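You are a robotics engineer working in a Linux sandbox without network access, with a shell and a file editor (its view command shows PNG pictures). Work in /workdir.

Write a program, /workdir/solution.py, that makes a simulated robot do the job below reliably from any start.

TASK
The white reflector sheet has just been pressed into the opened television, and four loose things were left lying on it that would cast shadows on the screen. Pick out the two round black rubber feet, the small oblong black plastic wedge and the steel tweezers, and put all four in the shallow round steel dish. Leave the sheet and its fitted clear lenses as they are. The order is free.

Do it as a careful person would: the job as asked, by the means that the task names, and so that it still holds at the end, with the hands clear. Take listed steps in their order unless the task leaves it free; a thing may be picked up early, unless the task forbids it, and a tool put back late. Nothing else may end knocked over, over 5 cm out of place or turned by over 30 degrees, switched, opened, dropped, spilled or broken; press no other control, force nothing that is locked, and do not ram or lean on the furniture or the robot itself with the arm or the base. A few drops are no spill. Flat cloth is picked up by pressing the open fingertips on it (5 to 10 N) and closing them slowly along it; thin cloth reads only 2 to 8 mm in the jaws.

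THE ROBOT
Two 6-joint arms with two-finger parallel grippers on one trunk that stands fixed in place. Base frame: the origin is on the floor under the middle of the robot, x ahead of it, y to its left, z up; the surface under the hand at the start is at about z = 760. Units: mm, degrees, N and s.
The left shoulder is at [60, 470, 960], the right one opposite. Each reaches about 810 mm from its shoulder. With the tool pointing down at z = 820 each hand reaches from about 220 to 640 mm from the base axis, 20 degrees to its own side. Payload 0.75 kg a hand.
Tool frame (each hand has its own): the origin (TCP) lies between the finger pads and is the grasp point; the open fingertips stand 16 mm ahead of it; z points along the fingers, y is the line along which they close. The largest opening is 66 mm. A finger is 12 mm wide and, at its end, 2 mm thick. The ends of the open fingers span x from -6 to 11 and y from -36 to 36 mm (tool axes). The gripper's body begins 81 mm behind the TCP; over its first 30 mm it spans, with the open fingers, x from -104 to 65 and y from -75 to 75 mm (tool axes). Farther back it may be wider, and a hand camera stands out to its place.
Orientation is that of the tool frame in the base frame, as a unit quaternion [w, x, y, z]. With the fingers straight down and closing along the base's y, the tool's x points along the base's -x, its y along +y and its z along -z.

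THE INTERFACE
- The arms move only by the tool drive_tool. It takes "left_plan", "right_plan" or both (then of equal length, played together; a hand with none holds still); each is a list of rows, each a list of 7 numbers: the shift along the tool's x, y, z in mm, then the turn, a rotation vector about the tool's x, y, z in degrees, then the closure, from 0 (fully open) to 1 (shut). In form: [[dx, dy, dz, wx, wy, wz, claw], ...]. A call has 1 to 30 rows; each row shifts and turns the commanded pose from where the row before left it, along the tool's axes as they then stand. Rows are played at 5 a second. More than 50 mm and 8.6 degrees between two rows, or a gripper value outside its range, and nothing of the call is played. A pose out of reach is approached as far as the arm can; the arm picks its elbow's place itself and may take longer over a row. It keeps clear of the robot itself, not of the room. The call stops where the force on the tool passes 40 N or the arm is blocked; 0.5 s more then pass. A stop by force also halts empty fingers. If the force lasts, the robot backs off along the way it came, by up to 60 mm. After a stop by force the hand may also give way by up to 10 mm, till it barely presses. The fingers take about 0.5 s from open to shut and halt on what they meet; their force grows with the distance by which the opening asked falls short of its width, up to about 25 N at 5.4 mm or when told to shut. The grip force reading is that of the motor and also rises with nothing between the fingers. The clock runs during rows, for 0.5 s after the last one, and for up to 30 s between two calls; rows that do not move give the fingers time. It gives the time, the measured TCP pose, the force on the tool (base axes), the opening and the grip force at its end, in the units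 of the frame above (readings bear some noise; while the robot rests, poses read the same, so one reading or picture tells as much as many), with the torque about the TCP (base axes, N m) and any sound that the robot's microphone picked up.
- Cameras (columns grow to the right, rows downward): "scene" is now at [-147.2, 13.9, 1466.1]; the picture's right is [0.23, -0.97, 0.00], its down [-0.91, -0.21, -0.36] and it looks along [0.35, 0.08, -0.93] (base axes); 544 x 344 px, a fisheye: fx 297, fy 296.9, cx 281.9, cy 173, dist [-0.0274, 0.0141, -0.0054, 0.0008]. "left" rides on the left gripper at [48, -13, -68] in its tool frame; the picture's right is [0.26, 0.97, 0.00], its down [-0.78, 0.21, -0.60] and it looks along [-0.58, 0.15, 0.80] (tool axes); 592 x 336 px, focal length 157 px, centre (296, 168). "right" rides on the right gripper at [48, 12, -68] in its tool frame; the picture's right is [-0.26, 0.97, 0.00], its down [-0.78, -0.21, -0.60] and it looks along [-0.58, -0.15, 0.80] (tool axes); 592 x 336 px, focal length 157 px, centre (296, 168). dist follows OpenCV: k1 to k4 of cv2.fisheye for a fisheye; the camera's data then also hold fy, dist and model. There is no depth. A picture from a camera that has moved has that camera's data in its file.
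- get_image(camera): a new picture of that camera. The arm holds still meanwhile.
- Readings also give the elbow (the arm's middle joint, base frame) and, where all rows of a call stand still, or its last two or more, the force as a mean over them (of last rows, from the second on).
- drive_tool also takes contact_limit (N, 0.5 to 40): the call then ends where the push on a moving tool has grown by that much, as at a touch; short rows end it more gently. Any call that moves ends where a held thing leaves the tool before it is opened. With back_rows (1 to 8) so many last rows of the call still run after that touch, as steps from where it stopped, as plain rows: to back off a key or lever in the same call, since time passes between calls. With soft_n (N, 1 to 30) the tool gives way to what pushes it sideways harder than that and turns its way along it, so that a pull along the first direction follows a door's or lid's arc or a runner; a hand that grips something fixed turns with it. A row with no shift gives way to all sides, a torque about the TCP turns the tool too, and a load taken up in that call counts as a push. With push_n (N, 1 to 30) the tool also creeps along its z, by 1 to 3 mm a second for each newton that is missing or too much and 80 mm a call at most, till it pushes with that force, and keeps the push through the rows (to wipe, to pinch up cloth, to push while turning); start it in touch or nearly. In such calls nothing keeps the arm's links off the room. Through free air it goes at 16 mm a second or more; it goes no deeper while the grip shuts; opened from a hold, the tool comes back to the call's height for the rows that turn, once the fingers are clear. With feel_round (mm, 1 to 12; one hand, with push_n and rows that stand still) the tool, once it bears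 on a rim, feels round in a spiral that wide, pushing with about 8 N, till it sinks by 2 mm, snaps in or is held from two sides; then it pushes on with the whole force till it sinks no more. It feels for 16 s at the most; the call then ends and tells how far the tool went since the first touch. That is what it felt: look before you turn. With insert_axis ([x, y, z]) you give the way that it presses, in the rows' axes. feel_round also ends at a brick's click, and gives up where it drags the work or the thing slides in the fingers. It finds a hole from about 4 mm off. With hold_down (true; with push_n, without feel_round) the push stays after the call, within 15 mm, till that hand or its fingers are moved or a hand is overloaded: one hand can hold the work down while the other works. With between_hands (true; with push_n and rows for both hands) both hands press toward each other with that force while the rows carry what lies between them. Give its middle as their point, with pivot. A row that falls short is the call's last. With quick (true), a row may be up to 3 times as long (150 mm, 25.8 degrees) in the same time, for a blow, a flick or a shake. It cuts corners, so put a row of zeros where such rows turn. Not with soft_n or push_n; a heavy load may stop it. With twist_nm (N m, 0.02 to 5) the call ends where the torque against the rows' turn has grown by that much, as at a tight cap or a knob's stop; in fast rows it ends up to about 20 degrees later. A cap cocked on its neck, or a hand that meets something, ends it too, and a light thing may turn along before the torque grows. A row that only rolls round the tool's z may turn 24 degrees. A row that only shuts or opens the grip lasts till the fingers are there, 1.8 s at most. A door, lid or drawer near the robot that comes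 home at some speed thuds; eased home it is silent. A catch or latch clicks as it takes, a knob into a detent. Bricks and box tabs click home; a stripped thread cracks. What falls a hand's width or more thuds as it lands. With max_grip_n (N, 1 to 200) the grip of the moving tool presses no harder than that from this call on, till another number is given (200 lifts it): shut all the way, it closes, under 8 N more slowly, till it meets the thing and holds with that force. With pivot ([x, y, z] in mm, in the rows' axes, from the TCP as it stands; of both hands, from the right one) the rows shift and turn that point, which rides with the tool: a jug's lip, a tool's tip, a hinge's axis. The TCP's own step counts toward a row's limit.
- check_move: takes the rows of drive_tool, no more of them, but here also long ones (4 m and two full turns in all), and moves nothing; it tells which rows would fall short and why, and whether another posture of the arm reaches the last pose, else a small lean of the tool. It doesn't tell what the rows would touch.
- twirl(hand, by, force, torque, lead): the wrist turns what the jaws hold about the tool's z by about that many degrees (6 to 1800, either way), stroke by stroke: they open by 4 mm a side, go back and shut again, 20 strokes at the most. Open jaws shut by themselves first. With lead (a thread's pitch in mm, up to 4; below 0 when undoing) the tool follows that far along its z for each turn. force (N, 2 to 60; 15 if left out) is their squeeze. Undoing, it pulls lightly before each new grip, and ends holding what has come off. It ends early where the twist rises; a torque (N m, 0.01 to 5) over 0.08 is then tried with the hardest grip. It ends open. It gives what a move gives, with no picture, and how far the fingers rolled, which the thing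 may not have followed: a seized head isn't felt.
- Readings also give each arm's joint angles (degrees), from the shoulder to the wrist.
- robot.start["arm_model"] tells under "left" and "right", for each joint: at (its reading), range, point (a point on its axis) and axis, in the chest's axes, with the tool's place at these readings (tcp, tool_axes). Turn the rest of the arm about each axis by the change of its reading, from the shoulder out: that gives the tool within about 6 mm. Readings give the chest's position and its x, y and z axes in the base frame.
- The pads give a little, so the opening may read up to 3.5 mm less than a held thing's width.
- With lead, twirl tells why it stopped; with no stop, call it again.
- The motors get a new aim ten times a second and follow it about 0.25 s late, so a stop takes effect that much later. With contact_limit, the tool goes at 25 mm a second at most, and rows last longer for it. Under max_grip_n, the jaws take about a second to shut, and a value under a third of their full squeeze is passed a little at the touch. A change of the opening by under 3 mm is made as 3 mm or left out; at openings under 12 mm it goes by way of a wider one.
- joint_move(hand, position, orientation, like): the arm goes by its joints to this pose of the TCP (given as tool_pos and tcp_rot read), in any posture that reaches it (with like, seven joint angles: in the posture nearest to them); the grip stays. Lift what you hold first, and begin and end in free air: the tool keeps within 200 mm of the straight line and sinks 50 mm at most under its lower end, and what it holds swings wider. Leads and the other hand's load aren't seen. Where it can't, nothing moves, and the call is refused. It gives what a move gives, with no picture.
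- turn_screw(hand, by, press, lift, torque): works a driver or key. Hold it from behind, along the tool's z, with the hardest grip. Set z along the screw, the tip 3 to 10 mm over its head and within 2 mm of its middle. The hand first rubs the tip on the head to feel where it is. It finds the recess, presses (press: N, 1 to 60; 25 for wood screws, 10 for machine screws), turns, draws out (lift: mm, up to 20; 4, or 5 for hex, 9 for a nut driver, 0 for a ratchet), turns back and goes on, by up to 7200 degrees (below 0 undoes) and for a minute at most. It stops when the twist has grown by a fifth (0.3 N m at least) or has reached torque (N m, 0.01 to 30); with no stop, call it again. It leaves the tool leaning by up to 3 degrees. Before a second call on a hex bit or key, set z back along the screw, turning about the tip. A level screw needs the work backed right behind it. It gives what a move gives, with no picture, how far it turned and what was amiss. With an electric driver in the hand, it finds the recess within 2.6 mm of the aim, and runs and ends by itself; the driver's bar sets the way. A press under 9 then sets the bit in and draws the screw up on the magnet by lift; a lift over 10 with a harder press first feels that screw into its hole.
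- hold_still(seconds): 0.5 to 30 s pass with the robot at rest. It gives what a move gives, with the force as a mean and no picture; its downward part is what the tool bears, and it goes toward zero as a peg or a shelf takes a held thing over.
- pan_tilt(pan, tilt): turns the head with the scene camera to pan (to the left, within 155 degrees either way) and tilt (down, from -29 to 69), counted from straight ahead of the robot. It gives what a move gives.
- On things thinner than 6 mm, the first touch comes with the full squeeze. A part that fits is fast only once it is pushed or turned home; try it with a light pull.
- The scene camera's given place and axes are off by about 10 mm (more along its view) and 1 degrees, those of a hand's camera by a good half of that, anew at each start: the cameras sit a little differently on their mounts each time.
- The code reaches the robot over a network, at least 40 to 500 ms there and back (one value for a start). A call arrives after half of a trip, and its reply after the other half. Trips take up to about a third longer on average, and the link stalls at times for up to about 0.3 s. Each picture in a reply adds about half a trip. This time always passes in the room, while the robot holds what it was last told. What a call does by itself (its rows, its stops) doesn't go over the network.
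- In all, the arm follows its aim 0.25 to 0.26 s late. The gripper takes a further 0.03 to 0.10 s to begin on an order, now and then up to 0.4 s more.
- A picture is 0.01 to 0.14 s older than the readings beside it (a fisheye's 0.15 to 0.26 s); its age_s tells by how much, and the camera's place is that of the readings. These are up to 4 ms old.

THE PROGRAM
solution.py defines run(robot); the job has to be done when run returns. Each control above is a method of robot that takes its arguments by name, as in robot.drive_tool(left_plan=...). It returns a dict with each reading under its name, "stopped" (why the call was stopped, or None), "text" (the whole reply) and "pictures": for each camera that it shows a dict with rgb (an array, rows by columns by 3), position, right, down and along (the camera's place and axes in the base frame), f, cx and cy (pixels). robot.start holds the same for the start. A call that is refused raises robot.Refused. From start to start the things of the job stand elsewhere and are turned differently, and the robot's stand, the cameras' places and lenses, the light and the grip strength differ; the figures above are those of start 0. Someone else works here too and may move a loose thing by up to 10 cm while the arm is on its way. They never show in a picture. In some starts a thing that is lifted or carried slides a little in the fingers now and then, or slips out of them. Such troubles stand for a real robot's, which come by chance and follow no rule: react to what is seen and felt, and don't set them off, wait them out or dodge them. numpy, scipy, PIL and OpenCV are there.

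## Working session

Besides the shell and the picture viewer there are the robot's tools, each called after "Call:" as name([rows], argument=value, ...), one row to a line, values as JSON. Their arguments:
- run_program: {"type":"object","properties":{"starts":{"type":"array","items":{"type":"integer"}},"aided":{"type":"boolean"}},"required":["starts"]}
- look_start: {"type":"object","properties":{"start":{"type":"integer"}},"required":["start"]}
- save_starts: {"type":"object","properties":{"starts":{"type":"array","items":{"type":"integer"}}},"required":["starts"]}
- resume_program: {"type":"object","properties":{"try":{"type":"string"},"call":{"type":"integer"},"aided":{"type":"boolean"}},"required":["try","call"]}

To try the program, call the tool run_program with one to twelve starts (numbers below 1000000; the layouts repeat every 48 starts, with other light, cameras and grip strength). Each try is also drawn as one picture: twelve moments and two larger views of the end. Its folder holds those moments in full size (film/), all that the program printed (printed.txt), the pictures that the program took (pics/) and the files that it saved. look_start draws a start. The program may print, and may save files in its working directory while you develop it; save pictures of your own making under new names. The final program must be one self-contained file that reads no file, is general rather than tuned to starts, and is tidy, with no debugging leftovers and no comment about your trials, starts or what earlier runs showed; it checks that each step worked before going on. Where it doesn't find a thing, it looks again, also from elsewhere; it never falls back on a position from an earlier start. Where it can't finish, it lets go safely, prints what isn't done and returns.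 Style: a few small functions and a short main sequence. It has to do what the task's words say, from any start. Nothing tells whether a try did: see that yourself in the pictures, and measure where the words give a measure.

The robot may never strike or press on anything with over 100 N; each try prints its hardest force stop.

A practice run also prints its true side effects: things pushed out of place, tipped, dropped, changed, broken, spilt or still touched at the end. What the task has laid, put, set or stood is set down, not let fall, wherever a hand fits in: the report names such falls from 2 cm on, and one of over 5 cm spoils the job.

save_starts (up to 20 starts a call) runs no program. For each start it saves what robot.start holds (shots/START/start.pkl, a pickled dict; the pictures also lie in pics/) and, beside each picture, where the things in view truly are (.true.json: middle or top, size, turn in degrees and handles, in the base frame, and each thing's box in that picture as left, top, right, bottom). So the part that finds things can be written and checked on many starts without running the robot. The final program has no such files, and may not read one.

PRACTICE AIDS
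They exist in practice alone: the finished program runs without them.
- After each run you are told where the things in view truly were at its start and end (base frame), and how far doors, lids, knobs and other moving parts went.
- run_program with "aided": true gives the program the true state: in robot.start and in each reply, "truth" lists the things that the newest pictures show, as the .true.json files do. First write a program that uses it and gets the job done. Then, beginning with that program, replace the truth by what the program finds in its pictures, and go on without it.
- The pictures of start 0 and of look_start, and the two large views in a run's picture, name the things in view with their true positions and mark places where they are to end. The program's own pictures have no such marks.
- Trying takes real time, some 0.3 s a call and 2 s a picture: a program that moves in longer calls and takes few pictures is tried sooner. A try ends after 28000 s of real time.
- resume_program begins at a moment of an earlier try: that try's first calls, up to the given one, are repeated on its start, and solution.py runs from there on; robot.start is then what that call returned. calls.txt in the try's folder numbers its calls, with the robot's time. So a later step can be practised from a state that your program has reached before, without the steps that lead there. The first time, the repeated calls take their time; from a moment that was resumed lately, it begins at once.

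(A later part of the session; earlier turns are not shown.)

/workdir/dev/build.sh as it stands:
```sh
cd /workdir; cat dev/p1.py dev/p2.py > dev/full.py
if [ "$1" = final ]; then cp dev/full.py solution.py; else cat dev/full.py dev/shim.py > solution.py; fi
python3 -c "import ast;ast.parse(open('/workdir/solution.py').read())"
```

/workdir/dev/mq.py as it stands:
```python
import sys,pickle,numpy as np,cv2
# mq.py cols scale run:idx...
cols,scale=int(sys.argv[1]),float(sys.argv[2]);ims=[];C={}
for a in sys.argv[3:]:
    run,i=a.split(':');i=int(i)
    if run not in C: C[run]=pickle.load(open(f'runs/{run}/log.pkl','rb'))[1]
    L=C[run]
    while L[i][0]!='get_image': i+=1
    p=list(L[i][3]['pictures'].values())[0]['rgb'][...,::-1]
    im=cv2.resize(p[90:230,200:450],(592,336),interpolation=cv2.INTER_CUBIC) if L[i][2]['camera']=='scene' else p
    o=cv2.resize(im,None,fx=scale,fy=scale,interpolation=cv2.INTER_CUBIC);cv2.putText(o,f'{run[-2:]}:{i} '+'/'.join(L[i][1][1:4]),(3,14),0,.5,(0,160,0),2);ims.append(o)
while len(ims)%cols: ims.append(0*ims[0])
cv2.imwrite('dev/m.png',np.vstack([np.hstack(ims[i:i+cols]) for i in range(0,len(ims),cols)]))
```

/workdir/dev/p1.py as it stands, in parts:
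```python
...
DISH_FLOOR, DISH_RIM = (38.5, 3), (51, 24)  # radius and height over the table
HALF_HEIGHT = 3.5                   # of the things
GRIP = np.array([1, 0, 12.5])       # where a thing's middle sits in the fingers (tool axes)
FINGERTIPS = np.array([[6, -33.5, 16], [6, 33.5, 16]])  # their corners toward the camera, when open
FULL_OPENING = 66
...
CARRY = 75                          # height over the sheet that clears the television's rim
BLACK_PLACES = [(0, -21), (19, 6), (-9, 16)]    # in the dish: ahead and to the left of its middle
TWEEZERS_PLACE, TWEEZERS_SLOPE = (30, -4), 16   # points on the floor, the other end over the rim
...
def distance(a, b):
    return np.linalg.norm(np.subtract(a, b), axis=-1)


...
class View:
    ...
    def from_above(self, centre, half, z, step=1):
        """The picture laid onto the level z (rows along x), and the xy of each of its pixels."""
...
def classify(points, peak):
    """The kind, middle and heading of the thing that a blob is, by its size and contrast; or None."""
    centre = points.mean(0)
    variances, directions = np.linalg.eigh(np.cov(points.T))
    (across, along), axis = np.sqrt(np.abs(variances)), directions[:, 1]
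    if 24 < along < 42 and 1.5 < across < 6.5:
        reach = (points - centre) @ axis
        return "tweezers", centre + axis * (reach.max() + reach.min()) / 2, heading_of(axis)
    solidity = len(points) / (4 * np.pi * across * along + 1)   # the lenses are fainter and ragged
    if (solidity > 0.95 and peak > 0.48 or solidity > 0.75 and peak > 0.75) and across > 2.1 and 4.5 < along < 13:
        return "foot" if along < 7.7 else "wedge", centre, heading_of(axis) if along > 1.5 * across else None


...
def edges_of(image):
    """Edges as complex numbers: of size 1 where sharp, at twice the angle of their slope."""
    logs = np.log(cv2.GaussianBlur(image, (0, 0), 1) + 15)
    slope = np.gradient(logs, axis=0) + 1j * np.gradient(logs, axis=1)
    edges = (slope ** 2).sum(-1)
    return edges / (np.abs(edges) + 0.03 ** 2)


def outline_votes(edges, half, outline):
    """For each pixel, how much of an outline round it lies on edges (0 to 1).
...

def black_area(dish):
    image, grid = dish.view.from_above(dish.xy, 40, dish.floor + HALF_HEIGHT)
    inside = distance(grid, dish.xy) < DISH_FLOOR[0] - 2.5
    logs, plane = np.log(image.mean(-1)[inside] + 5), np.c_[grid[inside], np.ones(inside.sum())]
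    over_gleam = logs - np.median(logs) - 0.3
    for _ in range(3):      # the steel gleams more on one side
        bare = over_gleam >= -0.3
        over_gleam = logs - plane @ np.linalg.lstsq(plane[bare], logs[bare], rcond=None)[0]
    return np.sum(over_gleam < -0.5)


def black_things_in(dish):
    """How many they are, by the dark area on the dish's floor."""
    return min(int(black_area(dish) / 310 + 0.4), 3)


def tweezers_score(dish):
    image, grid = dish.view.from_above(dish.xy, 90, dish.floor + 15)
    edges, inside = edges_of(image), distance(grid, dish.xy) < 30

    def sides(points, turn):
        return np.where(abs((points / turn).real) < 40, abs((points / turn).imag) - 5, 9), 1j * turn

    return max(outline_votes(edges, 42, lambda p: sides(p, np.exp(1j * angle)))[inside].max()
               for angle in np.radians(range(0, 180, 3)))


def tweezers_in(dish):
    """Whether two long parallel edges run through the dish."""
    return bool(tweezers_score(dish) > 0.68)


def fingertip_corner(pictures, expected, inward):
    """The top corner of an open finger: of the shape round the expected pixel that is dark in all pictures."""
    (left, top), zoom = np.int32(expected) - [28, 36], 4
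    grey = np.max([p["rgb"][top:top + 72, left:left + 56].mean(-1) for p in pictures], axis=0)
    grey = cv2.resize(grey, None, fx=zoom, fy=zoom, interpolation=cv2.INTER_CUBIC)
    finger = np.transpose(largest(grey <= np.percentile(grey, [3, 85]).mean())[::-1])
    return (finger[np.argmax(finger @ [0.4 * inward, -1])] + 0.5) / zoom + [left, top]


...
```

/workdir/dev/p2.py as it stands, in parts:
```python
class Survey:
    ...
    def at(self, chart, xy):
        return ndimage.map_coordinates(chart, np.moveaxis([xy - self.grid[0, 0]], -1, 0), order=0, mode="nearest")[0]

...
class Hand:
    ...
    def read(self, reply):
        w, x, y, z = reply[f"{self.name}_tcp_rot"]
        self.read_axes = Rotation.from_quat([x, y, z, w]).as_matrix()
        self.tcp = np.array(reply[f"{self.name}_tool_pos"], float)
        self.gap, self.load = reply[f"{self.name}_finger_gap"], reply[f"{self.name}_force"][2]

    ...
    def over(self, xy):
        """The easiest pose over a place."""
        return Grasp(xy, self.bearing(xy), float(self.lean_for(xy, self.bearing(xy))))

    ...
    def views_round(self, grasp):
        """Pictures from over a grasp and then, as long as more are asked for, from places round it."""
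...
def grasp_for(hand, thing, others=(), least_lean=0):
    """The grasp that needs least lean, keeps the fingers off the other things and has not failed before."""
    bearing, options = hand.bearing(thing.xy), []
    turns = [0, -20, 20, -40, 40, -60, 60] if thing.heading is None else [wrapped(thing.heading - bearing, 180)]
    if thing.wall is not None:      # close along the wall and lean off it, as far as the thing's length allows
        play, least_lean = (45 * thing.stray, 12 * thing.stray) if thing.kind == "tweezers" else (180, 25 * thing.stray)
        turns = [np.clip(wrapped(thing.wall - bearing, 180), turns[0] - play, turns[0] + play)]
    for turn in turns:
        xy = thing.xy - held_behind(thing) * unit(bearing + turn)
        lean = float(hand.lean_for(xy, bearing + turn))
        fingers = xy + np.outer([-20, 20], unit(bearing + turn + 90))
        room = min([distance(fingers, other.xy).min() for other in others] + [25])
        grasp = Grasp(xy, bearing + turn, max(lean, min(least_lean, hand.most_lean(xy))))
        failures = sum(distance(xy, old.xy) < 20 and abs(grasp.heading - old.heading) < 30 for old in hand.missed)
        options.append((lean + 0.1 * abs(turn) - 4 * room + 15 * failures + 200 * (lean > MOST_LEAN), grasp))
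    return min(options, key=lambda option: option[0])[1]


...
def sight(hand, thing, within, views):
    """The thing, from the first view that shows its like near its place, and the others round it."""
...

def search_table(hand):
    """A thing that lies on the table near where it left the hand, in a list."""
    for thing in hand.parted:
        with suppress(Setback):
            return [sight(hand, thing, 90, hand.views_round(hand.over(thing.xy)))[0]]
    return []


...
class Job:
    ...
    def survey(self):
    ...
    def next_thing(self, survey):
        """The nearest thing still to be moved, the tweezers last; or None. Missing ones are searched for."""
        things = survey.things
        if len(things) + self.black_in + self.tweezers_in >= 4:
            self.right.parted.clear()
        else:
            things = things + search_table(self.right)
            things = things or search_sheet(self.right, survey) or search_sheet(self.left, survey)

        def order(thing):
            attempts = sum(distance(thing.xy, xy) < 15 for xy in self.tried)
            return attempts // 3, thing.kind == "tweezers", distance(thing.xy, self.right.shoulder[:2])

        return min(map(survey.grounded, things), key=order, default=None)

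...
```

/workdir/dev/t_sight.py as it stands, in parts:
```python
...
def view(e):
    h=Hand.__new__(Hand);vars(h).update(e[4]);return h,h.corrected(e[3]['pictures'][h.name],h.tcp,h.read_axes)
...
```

View /workdir/runs/030_start2/film.png

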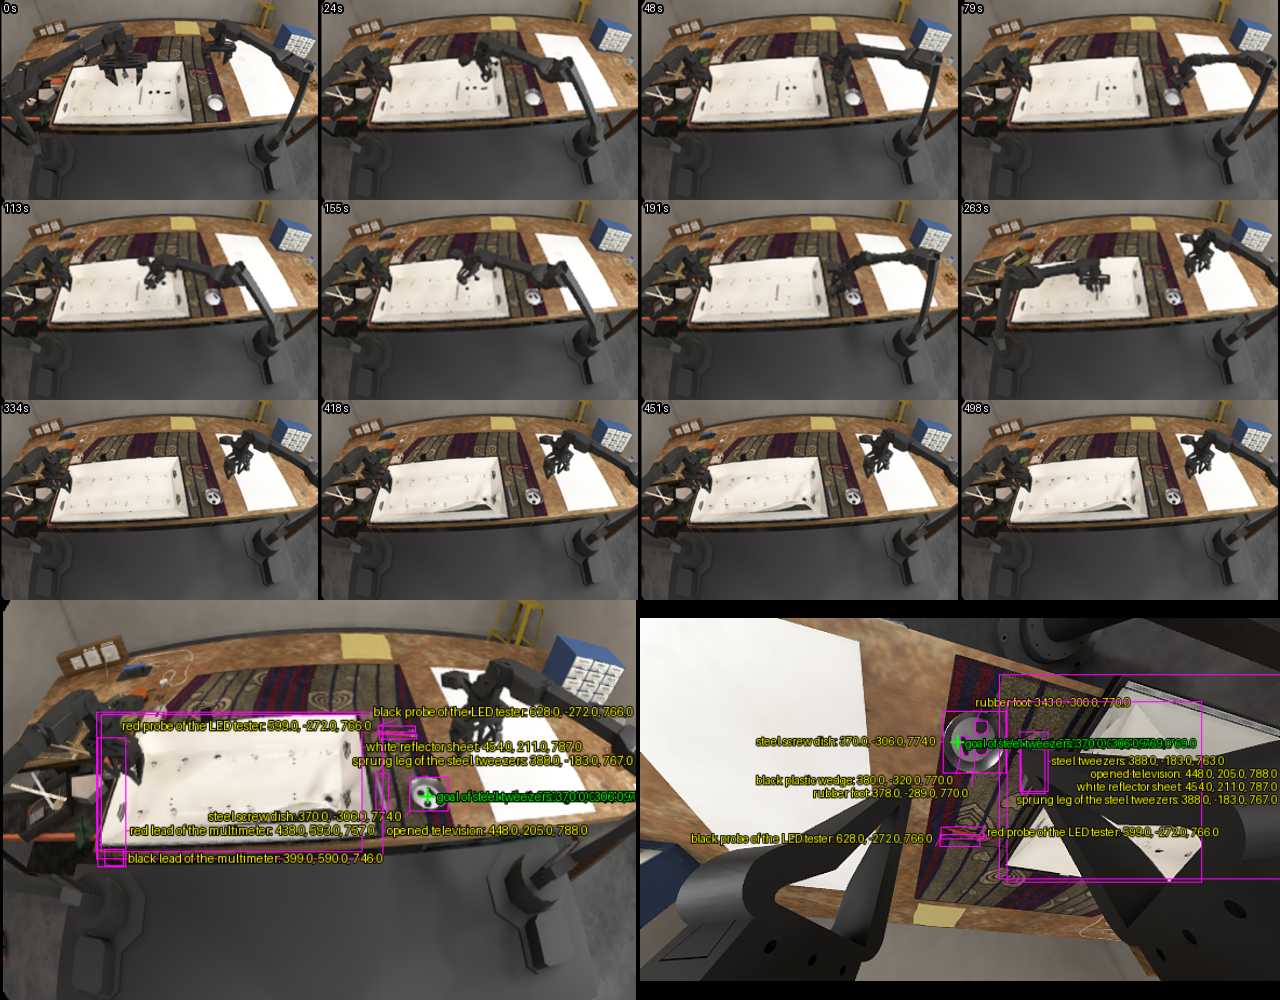

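```bash
cd /workdir; python dev/lg.py 030_start2 | cut -c1-200 | grep -n -i -E "PIC|stop" | sed -n 25,80p
```

```text
35:34 40 r move/pick/rise [441.6 -44.2 798.1] lag [ -0.4  -5.5 -20.6] r [-2.   1.1  0.2] F [15.8 18.1 -5.6] g 8.4  
36:35 42 r move/pick/rise [442.5 -42.7 864.4] lag [  0.5  -4.  -22.3] r [-1.9  1.3  0.1] F [ 0.2 -2.3 -9.1] g 8.4  
43:42 PIC scene survey None W[392,-215,766] D[366,-301,774] F[451,1,777] F[450,41,775] T[439,93,773]
45:44 PIC right check_dish/hover_over_dish/views_round/look 775.0 W[392,-215,766] D[366,-301,774] F[451,1,777] F[450,41,775] T[439,93,773]
47:46 PIC right next_thing/search_table/sight/views_round/look 775.0 W[392,-215,766] D[366,-301,774] F[451,1,777] F[450,41,775] T[439,93,773]
48:47 58 r move/pick/sight/views_round/go [ 393.5 -212.8  883. ] lag [ 0.5 -1.4  5.5] r [ 0.1 -0.5 -0.4] F [-10.9  -8.6  -0.6] g 65.9  
49:48 PIC right move/pick/sight/views_round/look 775.0 W[392,-215,766] D[366,-301,774] F[451,1,777] F[450,41,775] T[439,93,773]
50:49 60 r move/pick/go [ 394.8 -211.5  857.1] lag [2.7 0.5 9.6] r [ 0.3 -0.7 -0.4] F [2.9 1.3 5.3] g 65.9  
51:50 PIC right move/pick/look 775.0 W[392,-215,766] D[366,-301,774] F[451,1,777] F[450,41,775] T[439,93,773]
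52:51 61 r move/pick/straddle/lower [ 393.2 -212.2  831.9] lag [3.3 0.3 9.4] r [ 0.3 -0.9 -0.1] F [2.6 0.8 6.2] g 31.9  
53:52 62 r move/pick/straddle/lower [ 392.6 -211.4  812.8] lag [ 3.5  1.  10.6] r [ 0.  -0.9 -0.1] F [ 0.4 -0.9  5. ] g 31.9  
54:53 63 r move/pick/straddle/lower [ 392.4 -210.9  804.9] lag [ 3.5  2.1 11.6] r [ 0.2 -0.9 -0.1] F [1.8 2.3 6.2] g 31.9  
55:54 64 r move/pick/straddle/lower [ 392.6 -211.5  800.7] lag [ 3.8  2.4 11.5] r [ 0.2 -0.9 -0.1] F [3.5 2.3 5.9] g 31.9  
56:55 64 r move/pick/straddle/lower [ 392.5 -212.4  796.4] lag [ 4.   2.  10.2] r [ 0.2 -1.  -0.1] F [2.6 2.1 5.7] g 31.9  
57:56 PIC right move/pick/straddle/look 775.0 W[392,-215,766] D[366,-301,774] F[451,1,777] F[450,41,775]
58:57 66 r move/pick/straddle/lower [ 391.8 -213.5  791.3] lag [1.8 0.6 8.4] r [ 0.  -0.6  0.2] F [-3.5 -3.   5.2] g 31.9  
59:58 67 r move/pick/straddle/touch [ 392.5 -213.3  785. ] lag [ 2.5  0.8 10. ] r [ 0.1 -0.7  0.2] F [-3.6 -2.4  5.5] g 31.9  
60:59 69 r move/pick/straddle/touch [ 392.9 -213.   780.2] lag [ 2.9  1.1 10. ] r [ 0.1 -0.8  0.2] F [-5.6 -3.6 10.2] g 31.9  
61:60 71 r move/pick/straddle/touch [ 393.  -213.   780.2] lag [ 3.   1.1 10. ] r [ 0.1 -0.8  0.2] F [-2.5 -2.   9.3] g 31.9  
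62:61 72 r move/pick/straddle/touch [ 393.  -213.2  780.2] lag [3.  0.9 7. ] r [ 0.1 -0.8  0.2] F [-4.9 -1.3  5.5] g 31.7  
63:62 PIC right move/pick/straddle/look 775.2 W[392,-215,766] D[366,-301,774] F[451,1,777] F[450,41,775]
64:63 74 r move/pick/fingers [ 394.1 -214.5  780.2] lag [ 4.1 -0.4  7. ] r [ 0.1 -0.8  0.2] F [ 0.5 -0.1  3.2] g 8.4  
65:64 75 r move/pick/rise [ 396.6 -211.1  790.9] lag [-1.9 -3.5 -8.1] r [-1.1  1.1  0. ] F [ 2.1  0.1 -8.2] g 8.4  
66:65 76 r move/pick/rise [ 396.2 -210.9  863.3] lag [ -2.3  -3.3 -11.1] r [-0.9  0.9  0.2] F [-1.1 -0.9 -9.1] g 8.4  
72:71 PIC right move/put_in_dish/put_in_dish/look 775.2 W[372,-319,812] D[366,-298,774] F[451,1,777] F[450,41,775] T[439,93,773]
87:86 PIC scene survey None W[377,-318,770] D[367,-301,774] F[451,1,777] F[450,41,775] T[439,93,773]
89:88 PIC right check_dish/hover_over_dish/views_round/look 775.2 W[377,-318,770] D[367,-301,774] F[451,1,777] F[450,41,775] T[439,93,773]
90:89 106 r move/pick/sight/views_round/go [450.4  -2.3 884.2] lag [ 1.5 -3.5  6.6] r [-0.4 -0.5 -0.4] F [-18.6 -22.   -2.3] g 65.9  
91:90 PIC right move/pick/sight/views_round/look 775.2 D[367,-301,774] F[451,1,777] F[450,41,775] T[439,93,773]
92:91 108 r move/pick/go [453.7   1.  857.8] lag [ 3.1  0.2 10.2] r [-0.2 -0.8  0. ] F [3.4 4.3 6.4] g 65.9  
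93:92 PIC right move/pick/look 775.2 D[367,-301,774] F[451,1,777] F[450,41,775] T[439,93,773]
94:93 109 r move/pick/straddle/lower [451.7   1.3 833.7] lag [ 3.6  0.8 11.1] r [ 0.  -0.9  0.1] F [2.9 4.1 5.6] g 42.0  
95:94 110 r move/pick/straddle/lower [451.6   0.9 818.8] lag [ 4.3  0.9 10.3] r [ 0.  -0.7  0.2] F [3.5 3.7 5.2] g 42.0  
96:95 111 r move/pick/straddle/lower [451.1  -0.1 814.3] lag [ 4.5  0.2 11.1] r [-0.  -0.7 -0.1] F [3.9 3.7 5.7] g 42.0  
97:96 112 r move/pick/straddle/lower [450.6   0.3 811.6] lag [ 4.3 -0.  11.4] r [-0.1 -0.7 -0.3] F [3.2 1.4 5. ] g 42.0  
98:97 113 r move/pick/straddle/lower [450.   -0.4 805.5] lag [ 3.6 -1.   8.3] r [-0.4 -0.6 -0.2] F [-5.3 -5.8  4.7] g 42.0  
99:98 PIC right move/pick/straddle/look 775.2 D[367,-301,774] F[451,1,777] F[450,41,775] T[439,93,773]
100:99 114 r move/pick/straddle/lower [450.   -0.4 800.4] lag [ 1.6 -2.1  6.2] r [-0.8 -0.3 -0.2] F [-16.9 -18.9   3.1] g 42.0  
101:100 116 r move/pick/straddle/touch [452.1   2.3 793.8] lag [ 3.7  0.6 10. ] r [-0.  -1.  -0.2] F [0.6 0.5 7.6] g 42.0  
102:101 117 r move/pick/straddle/touch [452.2   2.4 793.3] lag [ 3.8  0.7 10. ] r [ 0.1 -1.  -0.3] F [-0.7 -0.1  8.4] g 42.0  
103:102 118 r move/pick/straddle/touch [452.3   2.4 793.7] lag [3.9 0.7 7.4] r [ 0.1 -1.  -0.2] F [-8.1 -7.9  6.7] g 42.0  
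104:103 PIC right move/pick/straddle/look 776.8 D[367,-301,774] F[451,1,775] F[451,41,775] T[439,93,773]
105:104 120 r move/pick/fingers [454.7   1.1 793.4] lag [ 6.3 -0.6  7.1] r [ 0.4 -1.3 -0.3] F [ 9.7 10.9  8.2] g 16.9  
106:105 121 r move/pick/rise [453.5   3.2 800.1] lag [ -0.9  -5.7 -23.8] r [-2.1  0.8 -0.3] F [ 9.2 10.4 -8.1] g 16.9  
107:106 123 r move/pick/rise [452.4   4.9 866.9] lag [ -2.   -4.  -25.6] r [-2.3  1.2 -0.4] F [-0.4 -1.  -8.8] g 16.9  
113:112 PIC right move/put_in_dish/put_in_dish/look 776.8 W[377,-318,770] D[367,-301,774] F[373,-284,812] F[449,41,775] T[439,93,773]
127:126 PIC scene survey None W[378,-318,770] D[370,-305,774] F[378,-290,770] F[449,41,775] T[439,93,773]
129:128 PIC right check_dish/hover_over_dish/views_round/look 776.8 W[378,-318,770] D[370,-305,774] F[378,-290,770] F[449,41,775] T[439,93,773]
130:129 153 r move/pick/sight/views_round/go [449.2  37.9 882.2] lag [ 3.7 -2.2  3.4] r [-0.1 -0.6 -0.6] F [-18.  -21.4  -1.8] g 65.9  
131:130 PIC right move/pick/sight/views_round/look 776.8 D[370,-305,774] F[378,-290,770] F[449,41,775] T[439,93,773]
132:131 155 r move/pick/go [452.4  39.3 856.7] lag [3.9 2.  7.9] r [-0.  -1.   0.1] F [2.8 4.4 5.3] g 65.9  
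133:132 PIC right move/pick/look 776.8 D[370,-305,774] F[378,-290,770] F[449,41,775] T[439,93,773]
134:133 156 r move/pick/straddle/lower [450.2  37.3 830.7] lag [4.7 1.6 6.9] r [-0.4 -1.   0.1] F [-2.4 -3.1  4.7] g 42.0  
135:134 157 r move/pick/straddle/lower [448.6  38.3 820.6] lag [4.1 2.7 8.1] r [-0.2 -0.8  0.2] F [3.4 3.9 5.5] g 42.0  
136:135 158 r move/pick/straddle/lower [448.   36.7 815. ] lag [3.3 1.9 7.7] r [-0.2 -0.8  0.4] F [2.3 4.9 5.2] g 42.0  
137:136 159 r move/pick/straddle/lower [448.2  35.8 811.7] lag [2.7 0.6 7.4] r [-0.4 -0.9  0.1] F [-1.  -1.4  4.3] g 42.0  
```

```bash
cd /workdir; python dev/lg.py 030_start2 | cut -c1-190 | awk '$1>=300' | grep -E "PIC|fingers|stop" | sed -n 1,70p
```

```text
301 PIC scene survey None D[370,-306,774] F[378,-289,770] T[388,-183,763]
303 PIC right check_dish/hover_over_dish/views_round/look 775.6 W[380,-320,770] D[370,-306,774] F[378,-289,770] F[343,-300,770] T[388,-183,763]
305 PIC right move/pick/sight/views_round/look 775.6 W[380,-320,770] D[370,-306,774] F[378,-289,770] F[343,-300,770] T[388,-183,763]
307 PIC right move/pick/look 775.6 W[380,-320,770] D[370,-306,774] F[378,-289,770] F[343,-300,770] T[388,-183,763]
312 PIC right move/pick/straddle/look 775.6 W[380,-320,770] D[370,-306,774] F[343,-300,770] T[388,-183,763]
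318 PIC right move/pick/straddle/look 775.6 W[380,-320,770] D[370,-306,774] F[343,-300,770] T[388,-183,763]
319 371 r move/pick/fingers [372.2 -38.5 796.4] lag [0.9 1.3 6.8] r [ 0.2 -0.3  0.2] F [-2.6 -4.   3.2] g 33.8  
323 377 r move/pick/fingers [374.9 -38.2 796. ] lag [3.6 1.6 6.5] r [ 0.6 -0.9  0.1] F [6.2 6.4 3.9] g 0.0  
324 379 r survey/clear_hands/clear/let_go/fingers [375.4 -40.2 795.4] lag [ 4.1 -0.4  5.9] r [ 0.3 -0.5 -0.1] F [2.6 3.1 6. ] g 9.5  
328 PIC scene survey None W[380,-320,770] D[370,-306,774] F[343,-300,770] T[388,-183,763]
330 PIC right check_dish/hover_over_dish/views_round/look 775.6 W[380,-320,770] D[370,-306,774] F[378,-289,770] F[343,-300,770] T[388,-183,763]
332 PIC right move/pick/sight/views_round/look 775.6 W[380,-320,770] D[370,-306,774] F[378,-289,770] F[343,-300,770] T[388,-183,763]
334 PIC right move/pick/look 775.6 W[380,-320,770] D[370,-306,774] F[378,-289,770] F[343,-300,770] T[388,-183,763]
339 PIC right move/pick/straddle/look 775.6 W[380,-320,770] D[370,-306,774] F[343,-300,770] T[388,-183,763]
345 PIC right move/pick/straddle/look 775.6 W[380,-320,770] D[370,-306,774] F[343,-300,770] T[388,-183,763]
346 405 r move/pick/fingers [372.1 -41.9 795.4] lag [1.9 0.7 6.5] r [ 0.2 -0.7 -0. ] F [4.7 5.4 6.9] g 34.2  
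350 411 r move/pick/fingers [373.1 -40.1 796.9] lag [2.9 2.5 7.3] r [ 0.7 -0.8 -0.1] F [0.9 1.5 3.5] g 0.0  
351 413 r survey/clear_hands/clear/let_go/fingers [372.6 -41.7 795.9] lag [2.4 0.9 6.3] r [ 0.4 -0.7 -0.1] F [-4.2 -6.   3.7] g 10.1  
355 PIC scene survey None W[380,-320,770] D[370,-306,774] F[343,-300,770] T[388,-183,763]
357 PIC right check_dish/hover_over_dish/views_round/look 775.6 W[380,-320,770] D[370,-306,774] F[378,-289,770] F[343,-300,770] T[388,-183,763]
359 PIC right move/pick/sight/views_round/look 775.6 W[380,-320,770] D[370,-306,774] F[378,-289,770] F[343,-300,770] T[388,-183,763]
361 PIC right move/pick/look 775.6 W[380,-320,770] D[370,-306,774] F[378,-289,770] F[343,-300,770] T[388,-183,763]
365 PIC right move/pick/straddle/look 775.6 W[380,-320,770] D[370,-306,774] F[343,-300,770] T[388,-183,763]
372 PIC right move/pick/straddle/look 775.6 W[380,-320,770] D[370,-306,774] F[343,-300,770] T[388,-183,763]
373 438 r move/pick/fingers [373.2 -39.8 796. ] lag [0. 0. 0.] r [0. 0. 0.] F [5.2 7.3 2.6] g 33.2 stopped in row 2 (right hand): the held thing left 
377 444 r move/pick/fingers [374.8 -37.8 795.4] lag [1.6 2.  6.5] r [ 0.5 -0.5 -0.1] F [-2.4 -5.   3.1] g 0.0  
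378 446 r survey/clear_hands/clear/let_go/fingers [374.1 -38.5 795. ] lag [0.9 1.3 6.1] r [ 0.4 -0.4 -0.1] F [1.6 2.5 6.2] g 9.7  
382 PIC scene survey None W[380,-320,770] D[370,-306,774] F[343,-300,770] T[388,-183,763]
384 PIC right check_dish/hover_over_dish/views_round/look 775.6 W[380,-320,770] D[370,-306,774] F[378,-289,770] F[343,-300,770] T[388,-183,763]
387 PIC left move/pick/sight/views_round/look 772.6 W[380,-320,770] D[370,-306,774] F[378,-289,770] F[343,-300,770] T[388,-183,763]
389 PIC left move/pick/look 772.6 W[380,-320,770] D[370,-306,774] F[378,-289,770] F[343,-300,770] T[388,-183,763]
393 PIC left move/pick/straddle/look 772.6 W[380,-320,770] D[370,-306,774] F[378,-289,770] F[343,-300,770] T[388,-183,763]
399 PIC left move/pick/straddle/look 776.7 W[380,-320,770] D[370,-306,774] F[378,-289,770] F[343,-300,770] T[388,-183,763]
400 472 l move/pick/fingers [546.2 259.7 794.5] lag [-3.8 -6.6  8. ] r [-0.4  0.3 -0.1] F [-15.3   5.3   2.9] g 0.0  
401 475 l survey/clear_hands/clear/let_go/fingers [546.9 259.9 794.5] lag [-3.1 -6.4  8. ] r [-0.4  0.2 -0.1] F [ 3.8 -1.1  0.1] g 9.9  
405 PIC scene survey None W[380,-320,770] D[370,-306,774] F[378,-289,770] F[343,-300,770] T[388,-183,763]
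407 PIC right check_dish/hover_over_dish/views_round/look 775.6 W[380,-320,770] D[370,-306,774] F[378,-289,770] F[343,-300,770] T[388,-183,763]
410 PIC left move/pick/sight/views_round/look 776.7 W[380,-320,770] D[370,-306,774] F[378,-289,770] F[343,-300,770] T[388,-183,763]
412 PIC left move/pick/look 776.7 W[380,-320,770] D[370,-306,774] F[378,-289,770] F[343,-300,770] T[388,-183,763]
417 PIC left move/pick/straddle/look 776.7 W[380,-320,770] D[370,-306,774] F[378,-289,770] F[343,-300,770] T[388,-183,763]
```

```bash
cd /workdir; python dev/lg.py 030_start2 | cut -c1-190 | awk '$1>=262 && $1<=301' ; python dev/mq.py 3 0.75 030_start2:250 030_start2:280 030_start2:285 030_start2:301 030_start2:305 030_start2:307 030_start2:328 030_start2:355 030_start2:382
```

```text
262 308 r move/pick/rise [379.3 -13.7 798.5] lag [ -1.8  -7.1 -20. ] r [-2.5  0.9 -0. ] F [ 3.2  5.7 -7.5] g 8.9  
263 309 r move/pick/rise [380.1 -11.2 866.9] lag [ -1.   -4.6 -19.6] r [-2.5  1.1  0. ] F [-1.4 -1.1 -8.6] g 8.9  
264 311 r move/put_in_dish/go [ 372.1 -182.2  872.9] lag [-2.7 -1.3 -5.2] r [-1.   0.6 -0.2] F [12.9 13.  -2.6] g 8.9  
265 312 r move/put_in_dish/go [ 373.6 -181.8  873.9] lag [-4.1 -2.3 -4.2] r [-0.9  0.5 -0.3] F [-4.1 -3.1 -6.3] g 8.9  
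266 314 r move/put_in_dish/fingers [ 374.6 -181.6  875.6] lag [-3.1 -2.1 -2.5] r [-0.8  0.4 -0.3] F [-4.4 -3.2 -6.2] g 35.0  
267 315 r move/put_in_dish/fingers [ 374.9 -181.4  876.1] lag [-2.8 -1.9 -2. ] r [-0.8  0.3 -0.3] F [-3.8 -2.2 -5. ] g 0.0  
268 317 r survey/clear_hands/clear/let_go/fingers [ 375.4 -181.3  876.2] lag [-2.3 -1.8 -1.9] r [-0.8  0.3 -0.2] F [ 0.6  0.2 -3.3] g 10.1  
269 319 r survey/clear_hands/clear/park/go [ 332.6 -327.5 1004.6] lag [1.7 2.  2.1] r [-0.1 -0.1 -0.2] F [13.3  5.9  1.5] g 65.7  
270 PIC scene survey None D[370,-306,774] T[388,-182,763]
271 322 r check_dish/hover_over_dish/views_round/go [ 372.  -301.5  888.2] lag [ 1.1  1.  10.1] r [ 0.2 -1.  -0.3] F [2.  0.8 6.1] g 65.7  
272 PIC right check_dish/hover_over_dish/views_round/look 775.6 W[380,-320,770] D[370,-306,774] F[378,-289,770] F[343,-300,770] T[388,-182,763]
273 324 r next_thing/search_table/sight/views_round/go [ 374.7 -181.8  883.4] lag [ 0.1 -0.9  5.3] r [ 0.3 -0.8 -0.4] F [-11.3 -11.   -0.3] g 65.7  
274 PIC right next_thing/search_table/sight/views_round/look 775.6 W[380,-320,770] D[370,-306,774] F[378,-289,770] F[343,-300,770] T[388,-182,763]
275 326 r move/pick/sight/views_round/go [ 386.5 -180.8  871.3] lag [-0.3  0.2 -6.7] r [-1.1  0.5 -0.2] F [12.5 10.2 -2.4] g 65.7  
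276 PIC right move/pick/sight/views_round/look 775.6 D[370,-306,774] F[378,-289,770] T[388,-182,763]
277 327 r move/pick/go [ 390.9 -180.8  858.6] lag [ 2.2  2.8 10.6] r [ 0.1 -1.2 -0.1] F [1.3 1.8 5.8] g 65.7  
278 PIC right move/pick/look 775.6 D[370,-306,774] T[388,-182,763]
279 329 r move/pick/straddle/lower [ 391.3 -183.4  832.5] lag [2.8 2.9 9.5] r [-0.  -0.8 -0.1] F [2.5 2.9 6.8] g 47.9  
280 330 r move/pick/straddle/lower [ 391.7 -183.   827.2] lag [0. 0. 0.] r [0. 0. 0.] F [ 4.7  5.1 -3.9] g 47.9 stopped in row 1 (right hand): the force on the to 
281 331 r survey/clear_hands/clear/park/rise [ 388.4 -185.3  848. ] lag [-3.3 -2.3 -9.5] r [-0.6  1.1  0.2] F [-0.6  0.  -9.6] g 47.9  
282 332 r survey/clear_hands/clear/park/rise [ 387.9 -185.7  857.8] lag [-3.8 -2.7 -9.1] r [-0.6  1.1  0.1] F [ -0.1   0.  -10.3] g 47.9  
283 334 r survey/clear_hands/clear/park/go [ 330.4 -329.5  996.4] lag [-0.5  0.  -6.1] r [0.3 1.1 0.3] F [ 1.4  0.9 -9.9] g 65.7  
284 PIC scene survey None D[370,-306,774] T[388,-182,763]
285 337 r check_dish/hover_over_dish/views_round/go [ 373.3 -304.4  884.9] lag [ 2.4 -1.9  6.8] r [ 0.6 -0.6 -0.3] F [-1.2 -1.9  5. ] g 65.7  
286 PIC right check_dish/hover_over_dish/views_round/look 775.6 W[380,-320,770] D[370,-306,774] F[378,-289,770] F[343,-300,770] T[388,-182,763]
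287 339 r next_thing/search_table/sight/views_round/go [ 372.9 -183.8  886.1] lag [-1.7 -2.9  8. ] r [ 0.6 -0.4 -0.2] F [-11.6 -10.7  -1.6] g 65.7  
288 PIC right next_thing/search_table/sight/views_round/look 775.6 W[380,-320,770] D[370,-306,774] F[378,-289,770] F[343,-300,770] T[388,-182,763]
289 341 r move/pick/sight/views_round/go [ 384.9 -182.2  873.2] lag [-1.8 -1.3 -4.8] r [-0.7  0.8  0.2] F [12.3 10.9 -2.6] g 65.7  
290 PIC right move/pick/sight/views_round/look 775.6 D[370,-306,774] F[378,-289,770] T[388,-182,763]
291 342 r move/pick/go [ 392.2 -182.4  858.9] lag [ 2.   0.9 10.9] r [ 0.4 -0.8  0.2] F [2.8 1.9 7.2] g 65.7  
292 PIC right move/pick/look 775.6 D[370,-306,774] T[388,-182,763]
293 343 r move/pick/straddle/lower [ 391.  -184.5  836.4] lag [ 2.4  0.2 13.4] r [ 0.8 -0.9  0.1] F [2.3 2.2 6.6] g 47.9  
294 344 r move/pick/straddle/lower [ 391.1 -185.8  813.3] lag [ 3.2 -1.4 12.4] r [ 0.8 -0.8  0.2] F [1.4 0.5 5.7] g 47.9  
295 345 r move/pick/straddle/lower [ 389.  -184.9  804.5] lag [ 1.7 -1.9 11.9] r [ 0.6 -0.5  0.3] F [-1.8 -3.1  5.3] g 47.9  
296 346 r move/pick/straddle/lower [ 388.9 -184.8  799.9] lag [ 0.6 -2.5 10.3] r [ 0.4 -0.4  0.4] F [-3.7 -3.4  5.2] g 47.9  
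297 PIC right move/pick/straddle/look 775.6 D[370,-306,774] F[378,-289,770] T[388,-183,763]
298 347 r survey/clear_hands/clear/park/rise [ 392.3 -182.3  810.3] lag [-3.3 -6.3 -6.2] r [-1.   1.2 -0.1] F [ 0.5 -1.  -9.5] g 47.9  
299 348 r survey/clear_hands/clear/park/rise [ 391.  -181.1  854.8] lag [-4.6 -5.1 -9. ] r [-0.7  1.2 -0.1] F [-0.2 -0.4 -9.6] g 47.9  
300 350 r survey/clear_hands/clear/park/go [ 327.2 -329.1 1000.9] lag [-3.7  0.4 -1.6] r [0.1 0.9 0.2] F [ 1.6  1.8 -9.3] g 65.7  
301 PIC scene survey None D[370,-306,774] F[378,-289,770] T[388,-183,763]
```

View /workdir/dev/m.png

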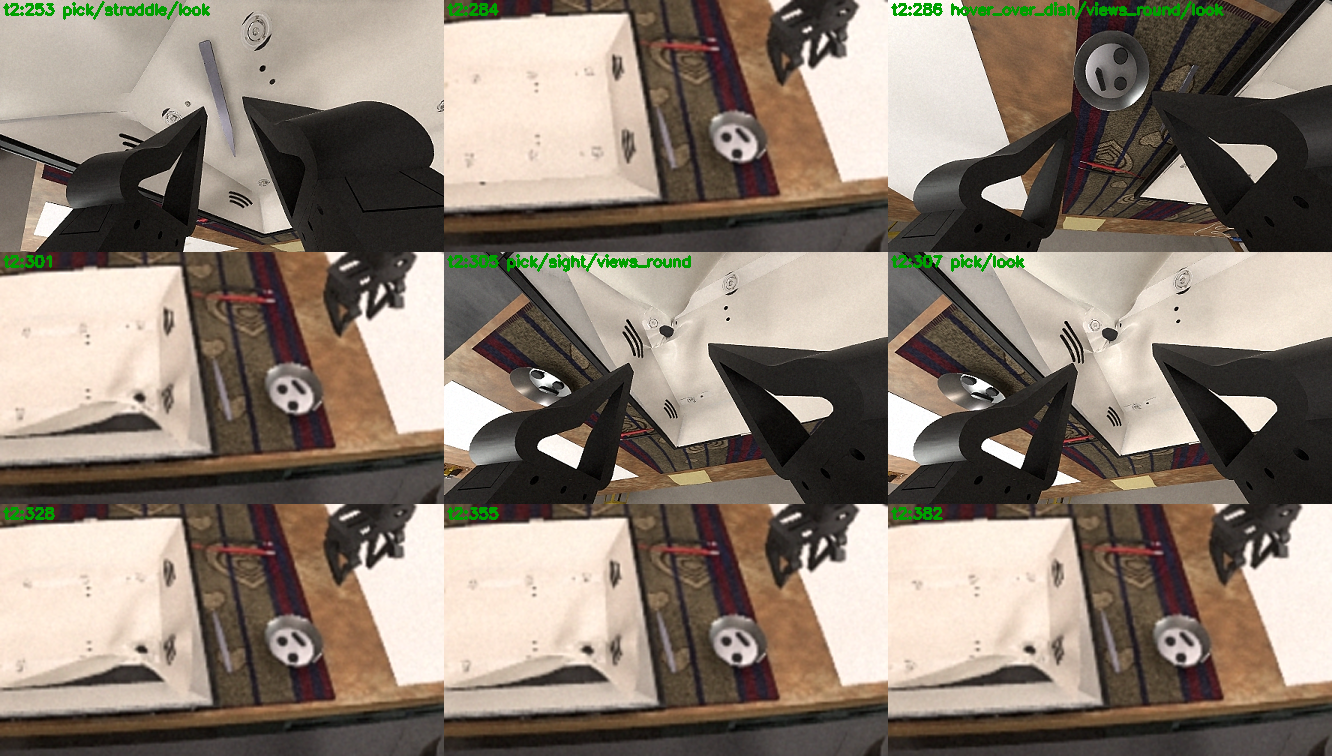

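```bash
cd /workdir; cp dev/p1.py dev/p1_d.py; cp dev/p2.py dev/p2_d.py; cat dev/t_stray.py; cat dev/t_sight.py; cat dev/t_sum.py
```

```text
import sys,pickle;sys.path.insert(0,'dev');from full import *
import full
R=pickle.load(open('dev/strays.pkl','rb'))
def ev(fn,show=True):
    hit=n=fp=0;ims=[];txt=[]
    for r in R:
        im=r['im'].astype(np.float32);x=np.arange(-150,151);grid=np.stack(np.meshgrid(x+r['g'][0],x+r['g'][1],indexing='ij'),-1)
        for k in('foot','wedge','tweezers'):
            if k not in r['tint']: continue
            c=fn(im,Thing(k,None,None,r['tint'][k]));T=[t for t in blobs(c,im,grid) if (t.kind=='tweezers')==(k=='tweezers')]
            bad=[t for t in T if distance(t.xy,r['g'])<90 and distance(r['all']+[[0,0]],t.xy).min()>20]
            fp+=len(bad);miss=[t.xy for t in bad];lab='FP'
            for kk,xy in r['near']:
                if kk==k:
                    n+=1;ok=any(distance(t.xy,xy)<17 for t in T);hit+=ok
                    if not ok: miss=[xy];lab='miss'
            if miss:
                a,b=np.clip(np.int32(miss[0]-r['g']+150),70,230);o=np.vstack([255*(im[a-70:a+70,b-70:b+70,::-1]/255)**.6,np.dstack([c[a-70:a+70,b-70:b+70]*255]*3)]).astype(np.uint8).copy()
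                cv2.putText(o,f"{r['run'][1:3]}.{r['run'][9:]}:{r['i']} {k[0]} {lab}",(2,152),0,.4,(0,255,0),1);ims.append(o)
    print('hit',hit,'of',n,'fp',fp)
    if ims:
        ims=ims[:30];ims+=[0*ims[0]]*(-len(ims)%10);cv2.imwrite('dev/m.png',np.vstack([np.hstack(ims[i:i+10]) for i in range(0,len(ims),10)]))
if __name__=='__main__': ev(lambda im,t:contrast_to_table(im,t.tint))
# replay all hand-camera sights of some runs with the present perception
import sys,pickle;sys.path.insert(0,'dev');from full import *
from multiprocessing import Pool
np.set_printoptions(precision=1,suppress=True,linewidth=200)
NAME={'black plastic wedge':'wedge','rubber foot':'foot','steel tweezers':'tweezers'}
def view(e):
    h=Hand.__new__(Hand);vars(h).update(e[4]);return h,h.corrected(e[3]['pictures'][h.name],h.tcp,h.read_axes)
def one(run):
    st,L=pickle.load(open(f'runs/{run}/log.pkl','rb'));out=[];n=0;world={}
    for i,e in enumerate(L):
        if e[0]=='get_image' and ('pick' in e[1] or 'calibrate' in e[1] or 'search_sheet' in e[1]):
            h,v=view(e);g=h.locate(GRIP)[:2];T=things_near(v,g,h.sheet_z);n+=1
            tr=[(NAME[t['name']],np.array(t['centre'][:2])) for t in e[3]['truth'] if t['name'] in NAME]
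            if 'pick' in e[1] and tr:
                k,c=min(tr,key=lambda t:distance(t[1],g))
                m=[t for t in T if distance(t.xy,c)<22]
                if not m: out.append(f'{i}:MISS-{k}')
                elif m[0].kind!=k: out.append(f'{i}:{k}>{m[0].kind}')
            for t in T:
                if min([distance(t.xy,c) for k,c in tr]+[99])>30: out.append(f'{i}:FP-{t.kind}{t.xy.round()}')
    return f'{run} {n} '+' '.join(out)
if __name__=='__main__':
    print('\n'.join(Pool(4).map(one,sys.argv[1:])))
import sys,pickle;sys.path.insert(0,'dev');from full import *
from t_sight import view,NAME
from multiprocessing import Pool
def one(run):
    st,L=pickle.load(open(f'runs/{run}/log.pkl','rb'));out=[];D=[]
    for i,e in enumerate(L):
        if e[0]=='get_image' and 'check_dish' in e[1]:
            h,v=view(e);d=find_dish(v,h.locate(GRIP)[:2],60,h.sheet_z-11+np.arange(-9,10,3))
            out.append(f'{i}:'+('None' if d is None else '%d/%.2f'%(black_area(d),tweezers_score(d))))
        if e[0]=='get_image':
            D+=[(i,np.array(t['centre'][:2])) for t in e[3].get('truth',[]) if 'dish' in t['name']]
    moves=[(j,round(float(distance(a,b)))) for (i,a),(j,b) in zip(D,D[1:]) if distance(a,b)>4]
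    dr=[(i,e) for i,e in enumerate(L) if e[0]=='drive_tool']
    j6=min((abs(e[3][e[4]['name']+'_joint angles'][5]),i) for i,e in dr)
    fz=max((e[3][e[4]['name']+'_force'][2],i) for i,e in dr)
    stops=[(i,(e[3]['stopped'] or 'reach')[-60:-35] or 'reach') for i,e in dr if e[3]['stopped'] or 'out of reach' in e[3]['text']]
    snd=[(i,l) for i,e in dr for l in e[3]['text'].split('\n') if 'thud' in l or 'sound' in l or 'heard' in l]
    nf=sum(e[0]=='get_image' and 'straddle' in e[1] for e in L)//2;npk=sum(e[0]=='drive_tool' and e[1][-3:-1]==['pick','fingers'] for e in L)
    return f'{run} '+' '.join(out)+f'\n    dishmoves {moves} j6 {j6} fz {fz} stops {stops} {snd} straddles {nf}/{npk}'
if __name__=='__main__': print('\n'.join(Pool(2).map(one,sys.argv[1:])))
```

```bash
cd /workdir; nproc; ls runs | tr '\n' ' '; for a in 2.1 2.3 2.5; do sed "s/across > 2.1/across > $a/" dev/p1.py | cat - dev/p2.py > dev/full.py; echo "== $a"; python dev/t_stray.py; timeout 170 python dev/t_sight.py 026_start18 025_start1 028_start9 028_start20 028_start1 028_start18 ; done
```

```text
2
003_start0 004_start0 004_start1 004_start14 004_start7 005_start0 005_start1 005_start14 006_start0 007_start0 007_start1 007_start14 007_start2 007_start3 007_start4 008_start14 009_start14 010_start14 011_start14 012_start14 013_start14 014_start14 015_start14 016_start14 017_start0 017_start1 017_start14 017_start2 018_start1 018_start14 018_start2 018_start3 018_start4 018_start5 019_start1 019_start2 019_start3 019_start5 020_start1 020_start14 020_start3 020_start4 021_start3 022_start0 022_start2 022_start20 022_start3 022_start7 022_start9 023_start10 023_start11 023_start12 023_start13 023_start15 023_start5 023_start6 023_start8 024_start1 024_start2 024_start5 025_start1 025_start2 025_start5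 026_start13 026_start15 026_start16 026_start17 026_start18 027_start17 027_start18 027_start19 027_start21 027_start22 027_start23 028_start1 028_start18 028_start20 028_start9 029_start1 029_start2 029_start5 030_start1 030_start2 == 2.1
hit 79 of 88 fp 1
026_start18 60 72:FP-wedge[351. -99.]
025_start1 64 296:FP-wedge[ 356. -132.]
028_start9 54 28:FP-wedge[ 407. -102.] 83:MISS-wedge 104:MISS-wedge 125:MISS-wedge 218:FP-tweezers[434. -53.] 218:FP-tweezers[506. 137.] 337:MISS-tweezers
028_start20 42 113:FP-wedge[407. -44.] 197:FP-tweezers[429.  -0.]
028_start1 30 206:FP-wedge[ 353. -135.]
028_start18 42 
== 2.3
hit 79 of 88 fp 1
026_start18 60 
025_start1 64 296:FP-wedge[ 356. -132.]
028_start9 54 83:MISS-wedge 104:MISS-wedge 125:MISS-wedge 218:FP-tweezers[434. -53.] 218:FP-tweezers[506. 137.] 337:MISS-tweezers
028_start20 42 197:FP-tweezers[429.  -0.]
028_start1 30 206:FP-wedge[ 353. -135.]
028_start18 42 
== 2.5
hit 77 of 88 fp 2
026_start18 60 
025_start1 64 
028_start9 54 83:MISS-wedge 104:MISS-wedge 125:MISS-wedge 218:FP-tweezers[434. -53.] 218:FP-tweezers[506. 137.] 337:MISS-tweezers
028_start20 42 197:FP-tweezers[429.  -0.]
028_start1 30 
028_start18 42 
```

```bash
cd /workdir; sed -i "s/across > 2.1/across > 2.5/" dev/p1.py; python - <<'E'
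import re
s=open('dev/p2.py').read()
old='''def search_table(hand):
    """A thing that lies on the table near where it left the hand, in a list."""
    for thing in hand.parted:
        with suppress(Setback):
            return [sight(hand, thing, 90, hand.views_round(hand.over(thing.xy)))[0]]
    return []
'''
new='''def search_table(hand, survey):
    """A thing that lies on the table near where it left the hand, in a list, if the fingers fit round it."""
    for thing in hand.parted:
        with suppress(Setback):
            found, _ = sight(hand, thing, 90, hand.views_round(hand.over(thing.xy)))
            if found.kind != "tweezers" or survey.at(survey.to_edge, found.xy) < -WALL_ROOM:
                return [found]
    return []
'''
assert old in s
s=s.replace(old,new).replace("search_table(self.right)","search_table(self.right, survey)")
open('dev/p2.py','w').write(s)
s=open('dev/p1.py').read()
s=s.replace('''BLACK_PLACES =''','''WALL_ROOM = 45                      # from the sheet's edge outward, for a finger beside the television
BLACK_PLACES =''')
open('dev/p1.py','w').write(s)
E
sh dev/build.sh final; python dev/mq.py 2 1 028_start9:218 028_start20:197 028_start9:83 028_start9:337; python dev/lg.py 028_start9 | grep -E "^(218|83|337) "; python dev/lg.py 028_start20 | grep -E "^(197) "
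```

```text
83 PIC right move/pick/straddle/follow/look 775.3 W[405,52,777] D[542,-270,774] F[500,51,776] F[499,91,775] T[489,143,773]
218 PIC left move/pick/sight/views_round/look 774.6 D[537,-272,774] F[545,-292,770] F[501,89,775]
337 PIC right move/pick/follow/look 774.1 D[535,-270,774] T[471,67,773]
197 PIC left move/pick/sight/views_round/look 773.0 W[539,-196,770] D[534,-176,774] F[552,-158,770] F[499,141,775] T[490,193,773]
```

View /workdir/dev/m.png

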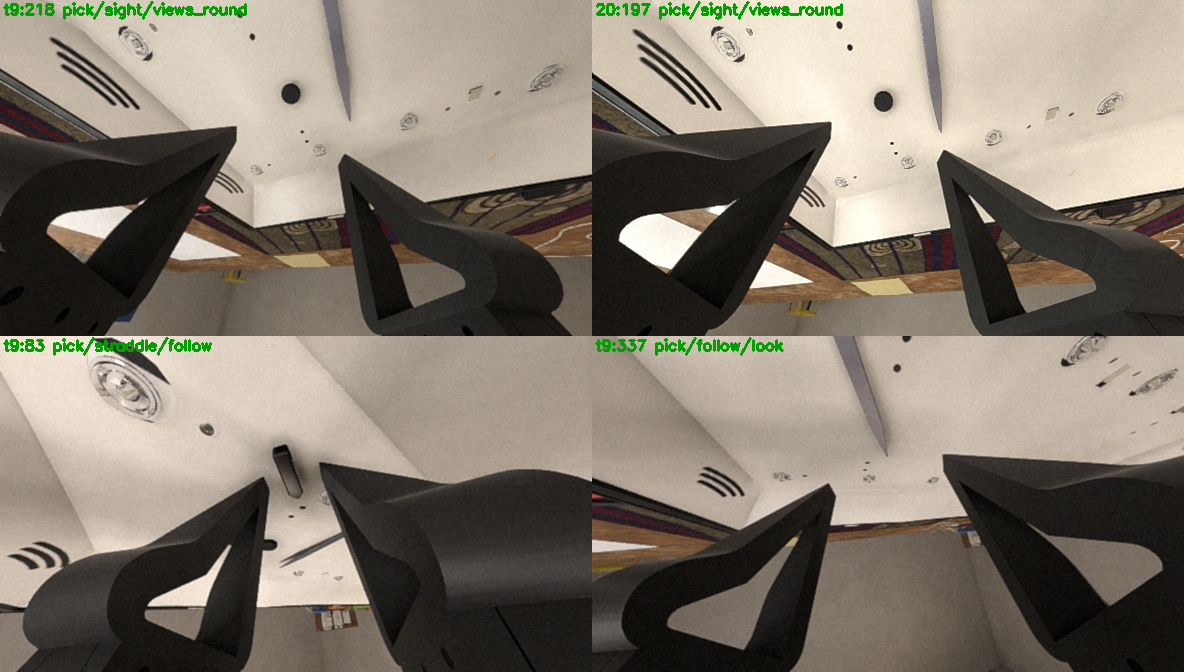

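```bash
cd /workdir; python - <<'E'
s=open('dev/p1.py').read()
old=s[s.index('def black_area(dish):'):s.index('def fingertip_corner')]
open('dev/old_scores.py','w').write(old)
new='''def black_things_in(dish):
    """How many they are, by the dark area on the dish's floor."""
    image, grid = dish.view.from_above(dish.xy, 40, dish.floor + HALF_HEIGHT)
    inside = distance(grid, dish.xy) < DISH_FLOOR[0] - 2.5
    logs, plane = np.log(image.mean(-1)[inside] + 5), np.c_[grid[inside], np.ones(inside.sum())]
    over_gleam = logs - np.median(logs) - 0.3
    for _ in range(3):      # the steel gleams more on one side
        bare = over_gleam >= -0.3
        over_gleam = logs - plane @ np.linalg.lstsq(plane[bare], logs[bare], rcond=None)[0]
    return min(int(np.sum(over_gleam < -0.5) / BLACK_AREA + 0.4), 3)


def tweezers_in(dish):
    """Whether two long parallel edges run through the dish."""
    image, grid = dish.view.from_above(dish.xy, 90, dish.floor + 15)
    edges, inside = edges_of(image), distance(grid, dish.xy) < 30

    def sides(points, turn):
        return np.where(abs((points / turn).real) < 40, abs((points / turn).imag) - 5, 9), 1j * turn

    return any(outline_votes(edges, 42, lambda p: sides(p, np.exp(1j * angle)))[inside].max() > 0.68
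               for angle in np.radians(range(0, 180, 3)))


'''
s=s.replace(old,new)
s=s.replace('''HALF_HEIGHT = 3.5                   # of the things
''','''HALF_HEIGHT = 3.5                   # of the things
BLACK_AREA = 310                    # of a foot or the wedge, from above
''')
open('dev/p1.py','w').write(s)
s=open('dev/p2.py').read()
old='''        play, least_lean = (45 * thing.stray, 12 * thing.stray) if thing.kind == "tweezers" else (180, 25 * thing.stray)
'''
assert old in s
E
sed -i 's/^from t_sight import view,NAME/from t_sight import view,NAME\nexec(open("dev\/old_scores.py").read())/' dev/t_sum.py
sh dev/build.sh final; awk 'length>120{print FILENAME": "FNR": "length}' solution.py; python -m pyflakes solution.py 2>&1 | head; grep -n "print\|open(\|truth" solution.py; python dev/t_sum.py 028_start20; wc -l solution.py
```

```text
python3.13: No module named pyflakes
249:def printed_dots(picture):
266:    dots = [printed_dots(view.picture) for view in views]
799:            print("The hands are not clear:", trouble)
801:            print("All four things lie in the dish.")
803:            print(f"Not done: the dish shows {self.black_in} of the 3 black things, and",
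818:            print("Trying again:", trouble)
028_start20 17:0/0.34 67:0/0.34 108:297/0.33 148:295/0.33 194:602/0.39 232:604/0.37 277:903/0.39 315:895/0.39 357:1133/0.90
    dishmoves [] j6 (12.7, 351) fz (11.6, 207) stops [(211, 'ng left the tool; the com')] [] straddles 8/16
819 solution.py
```

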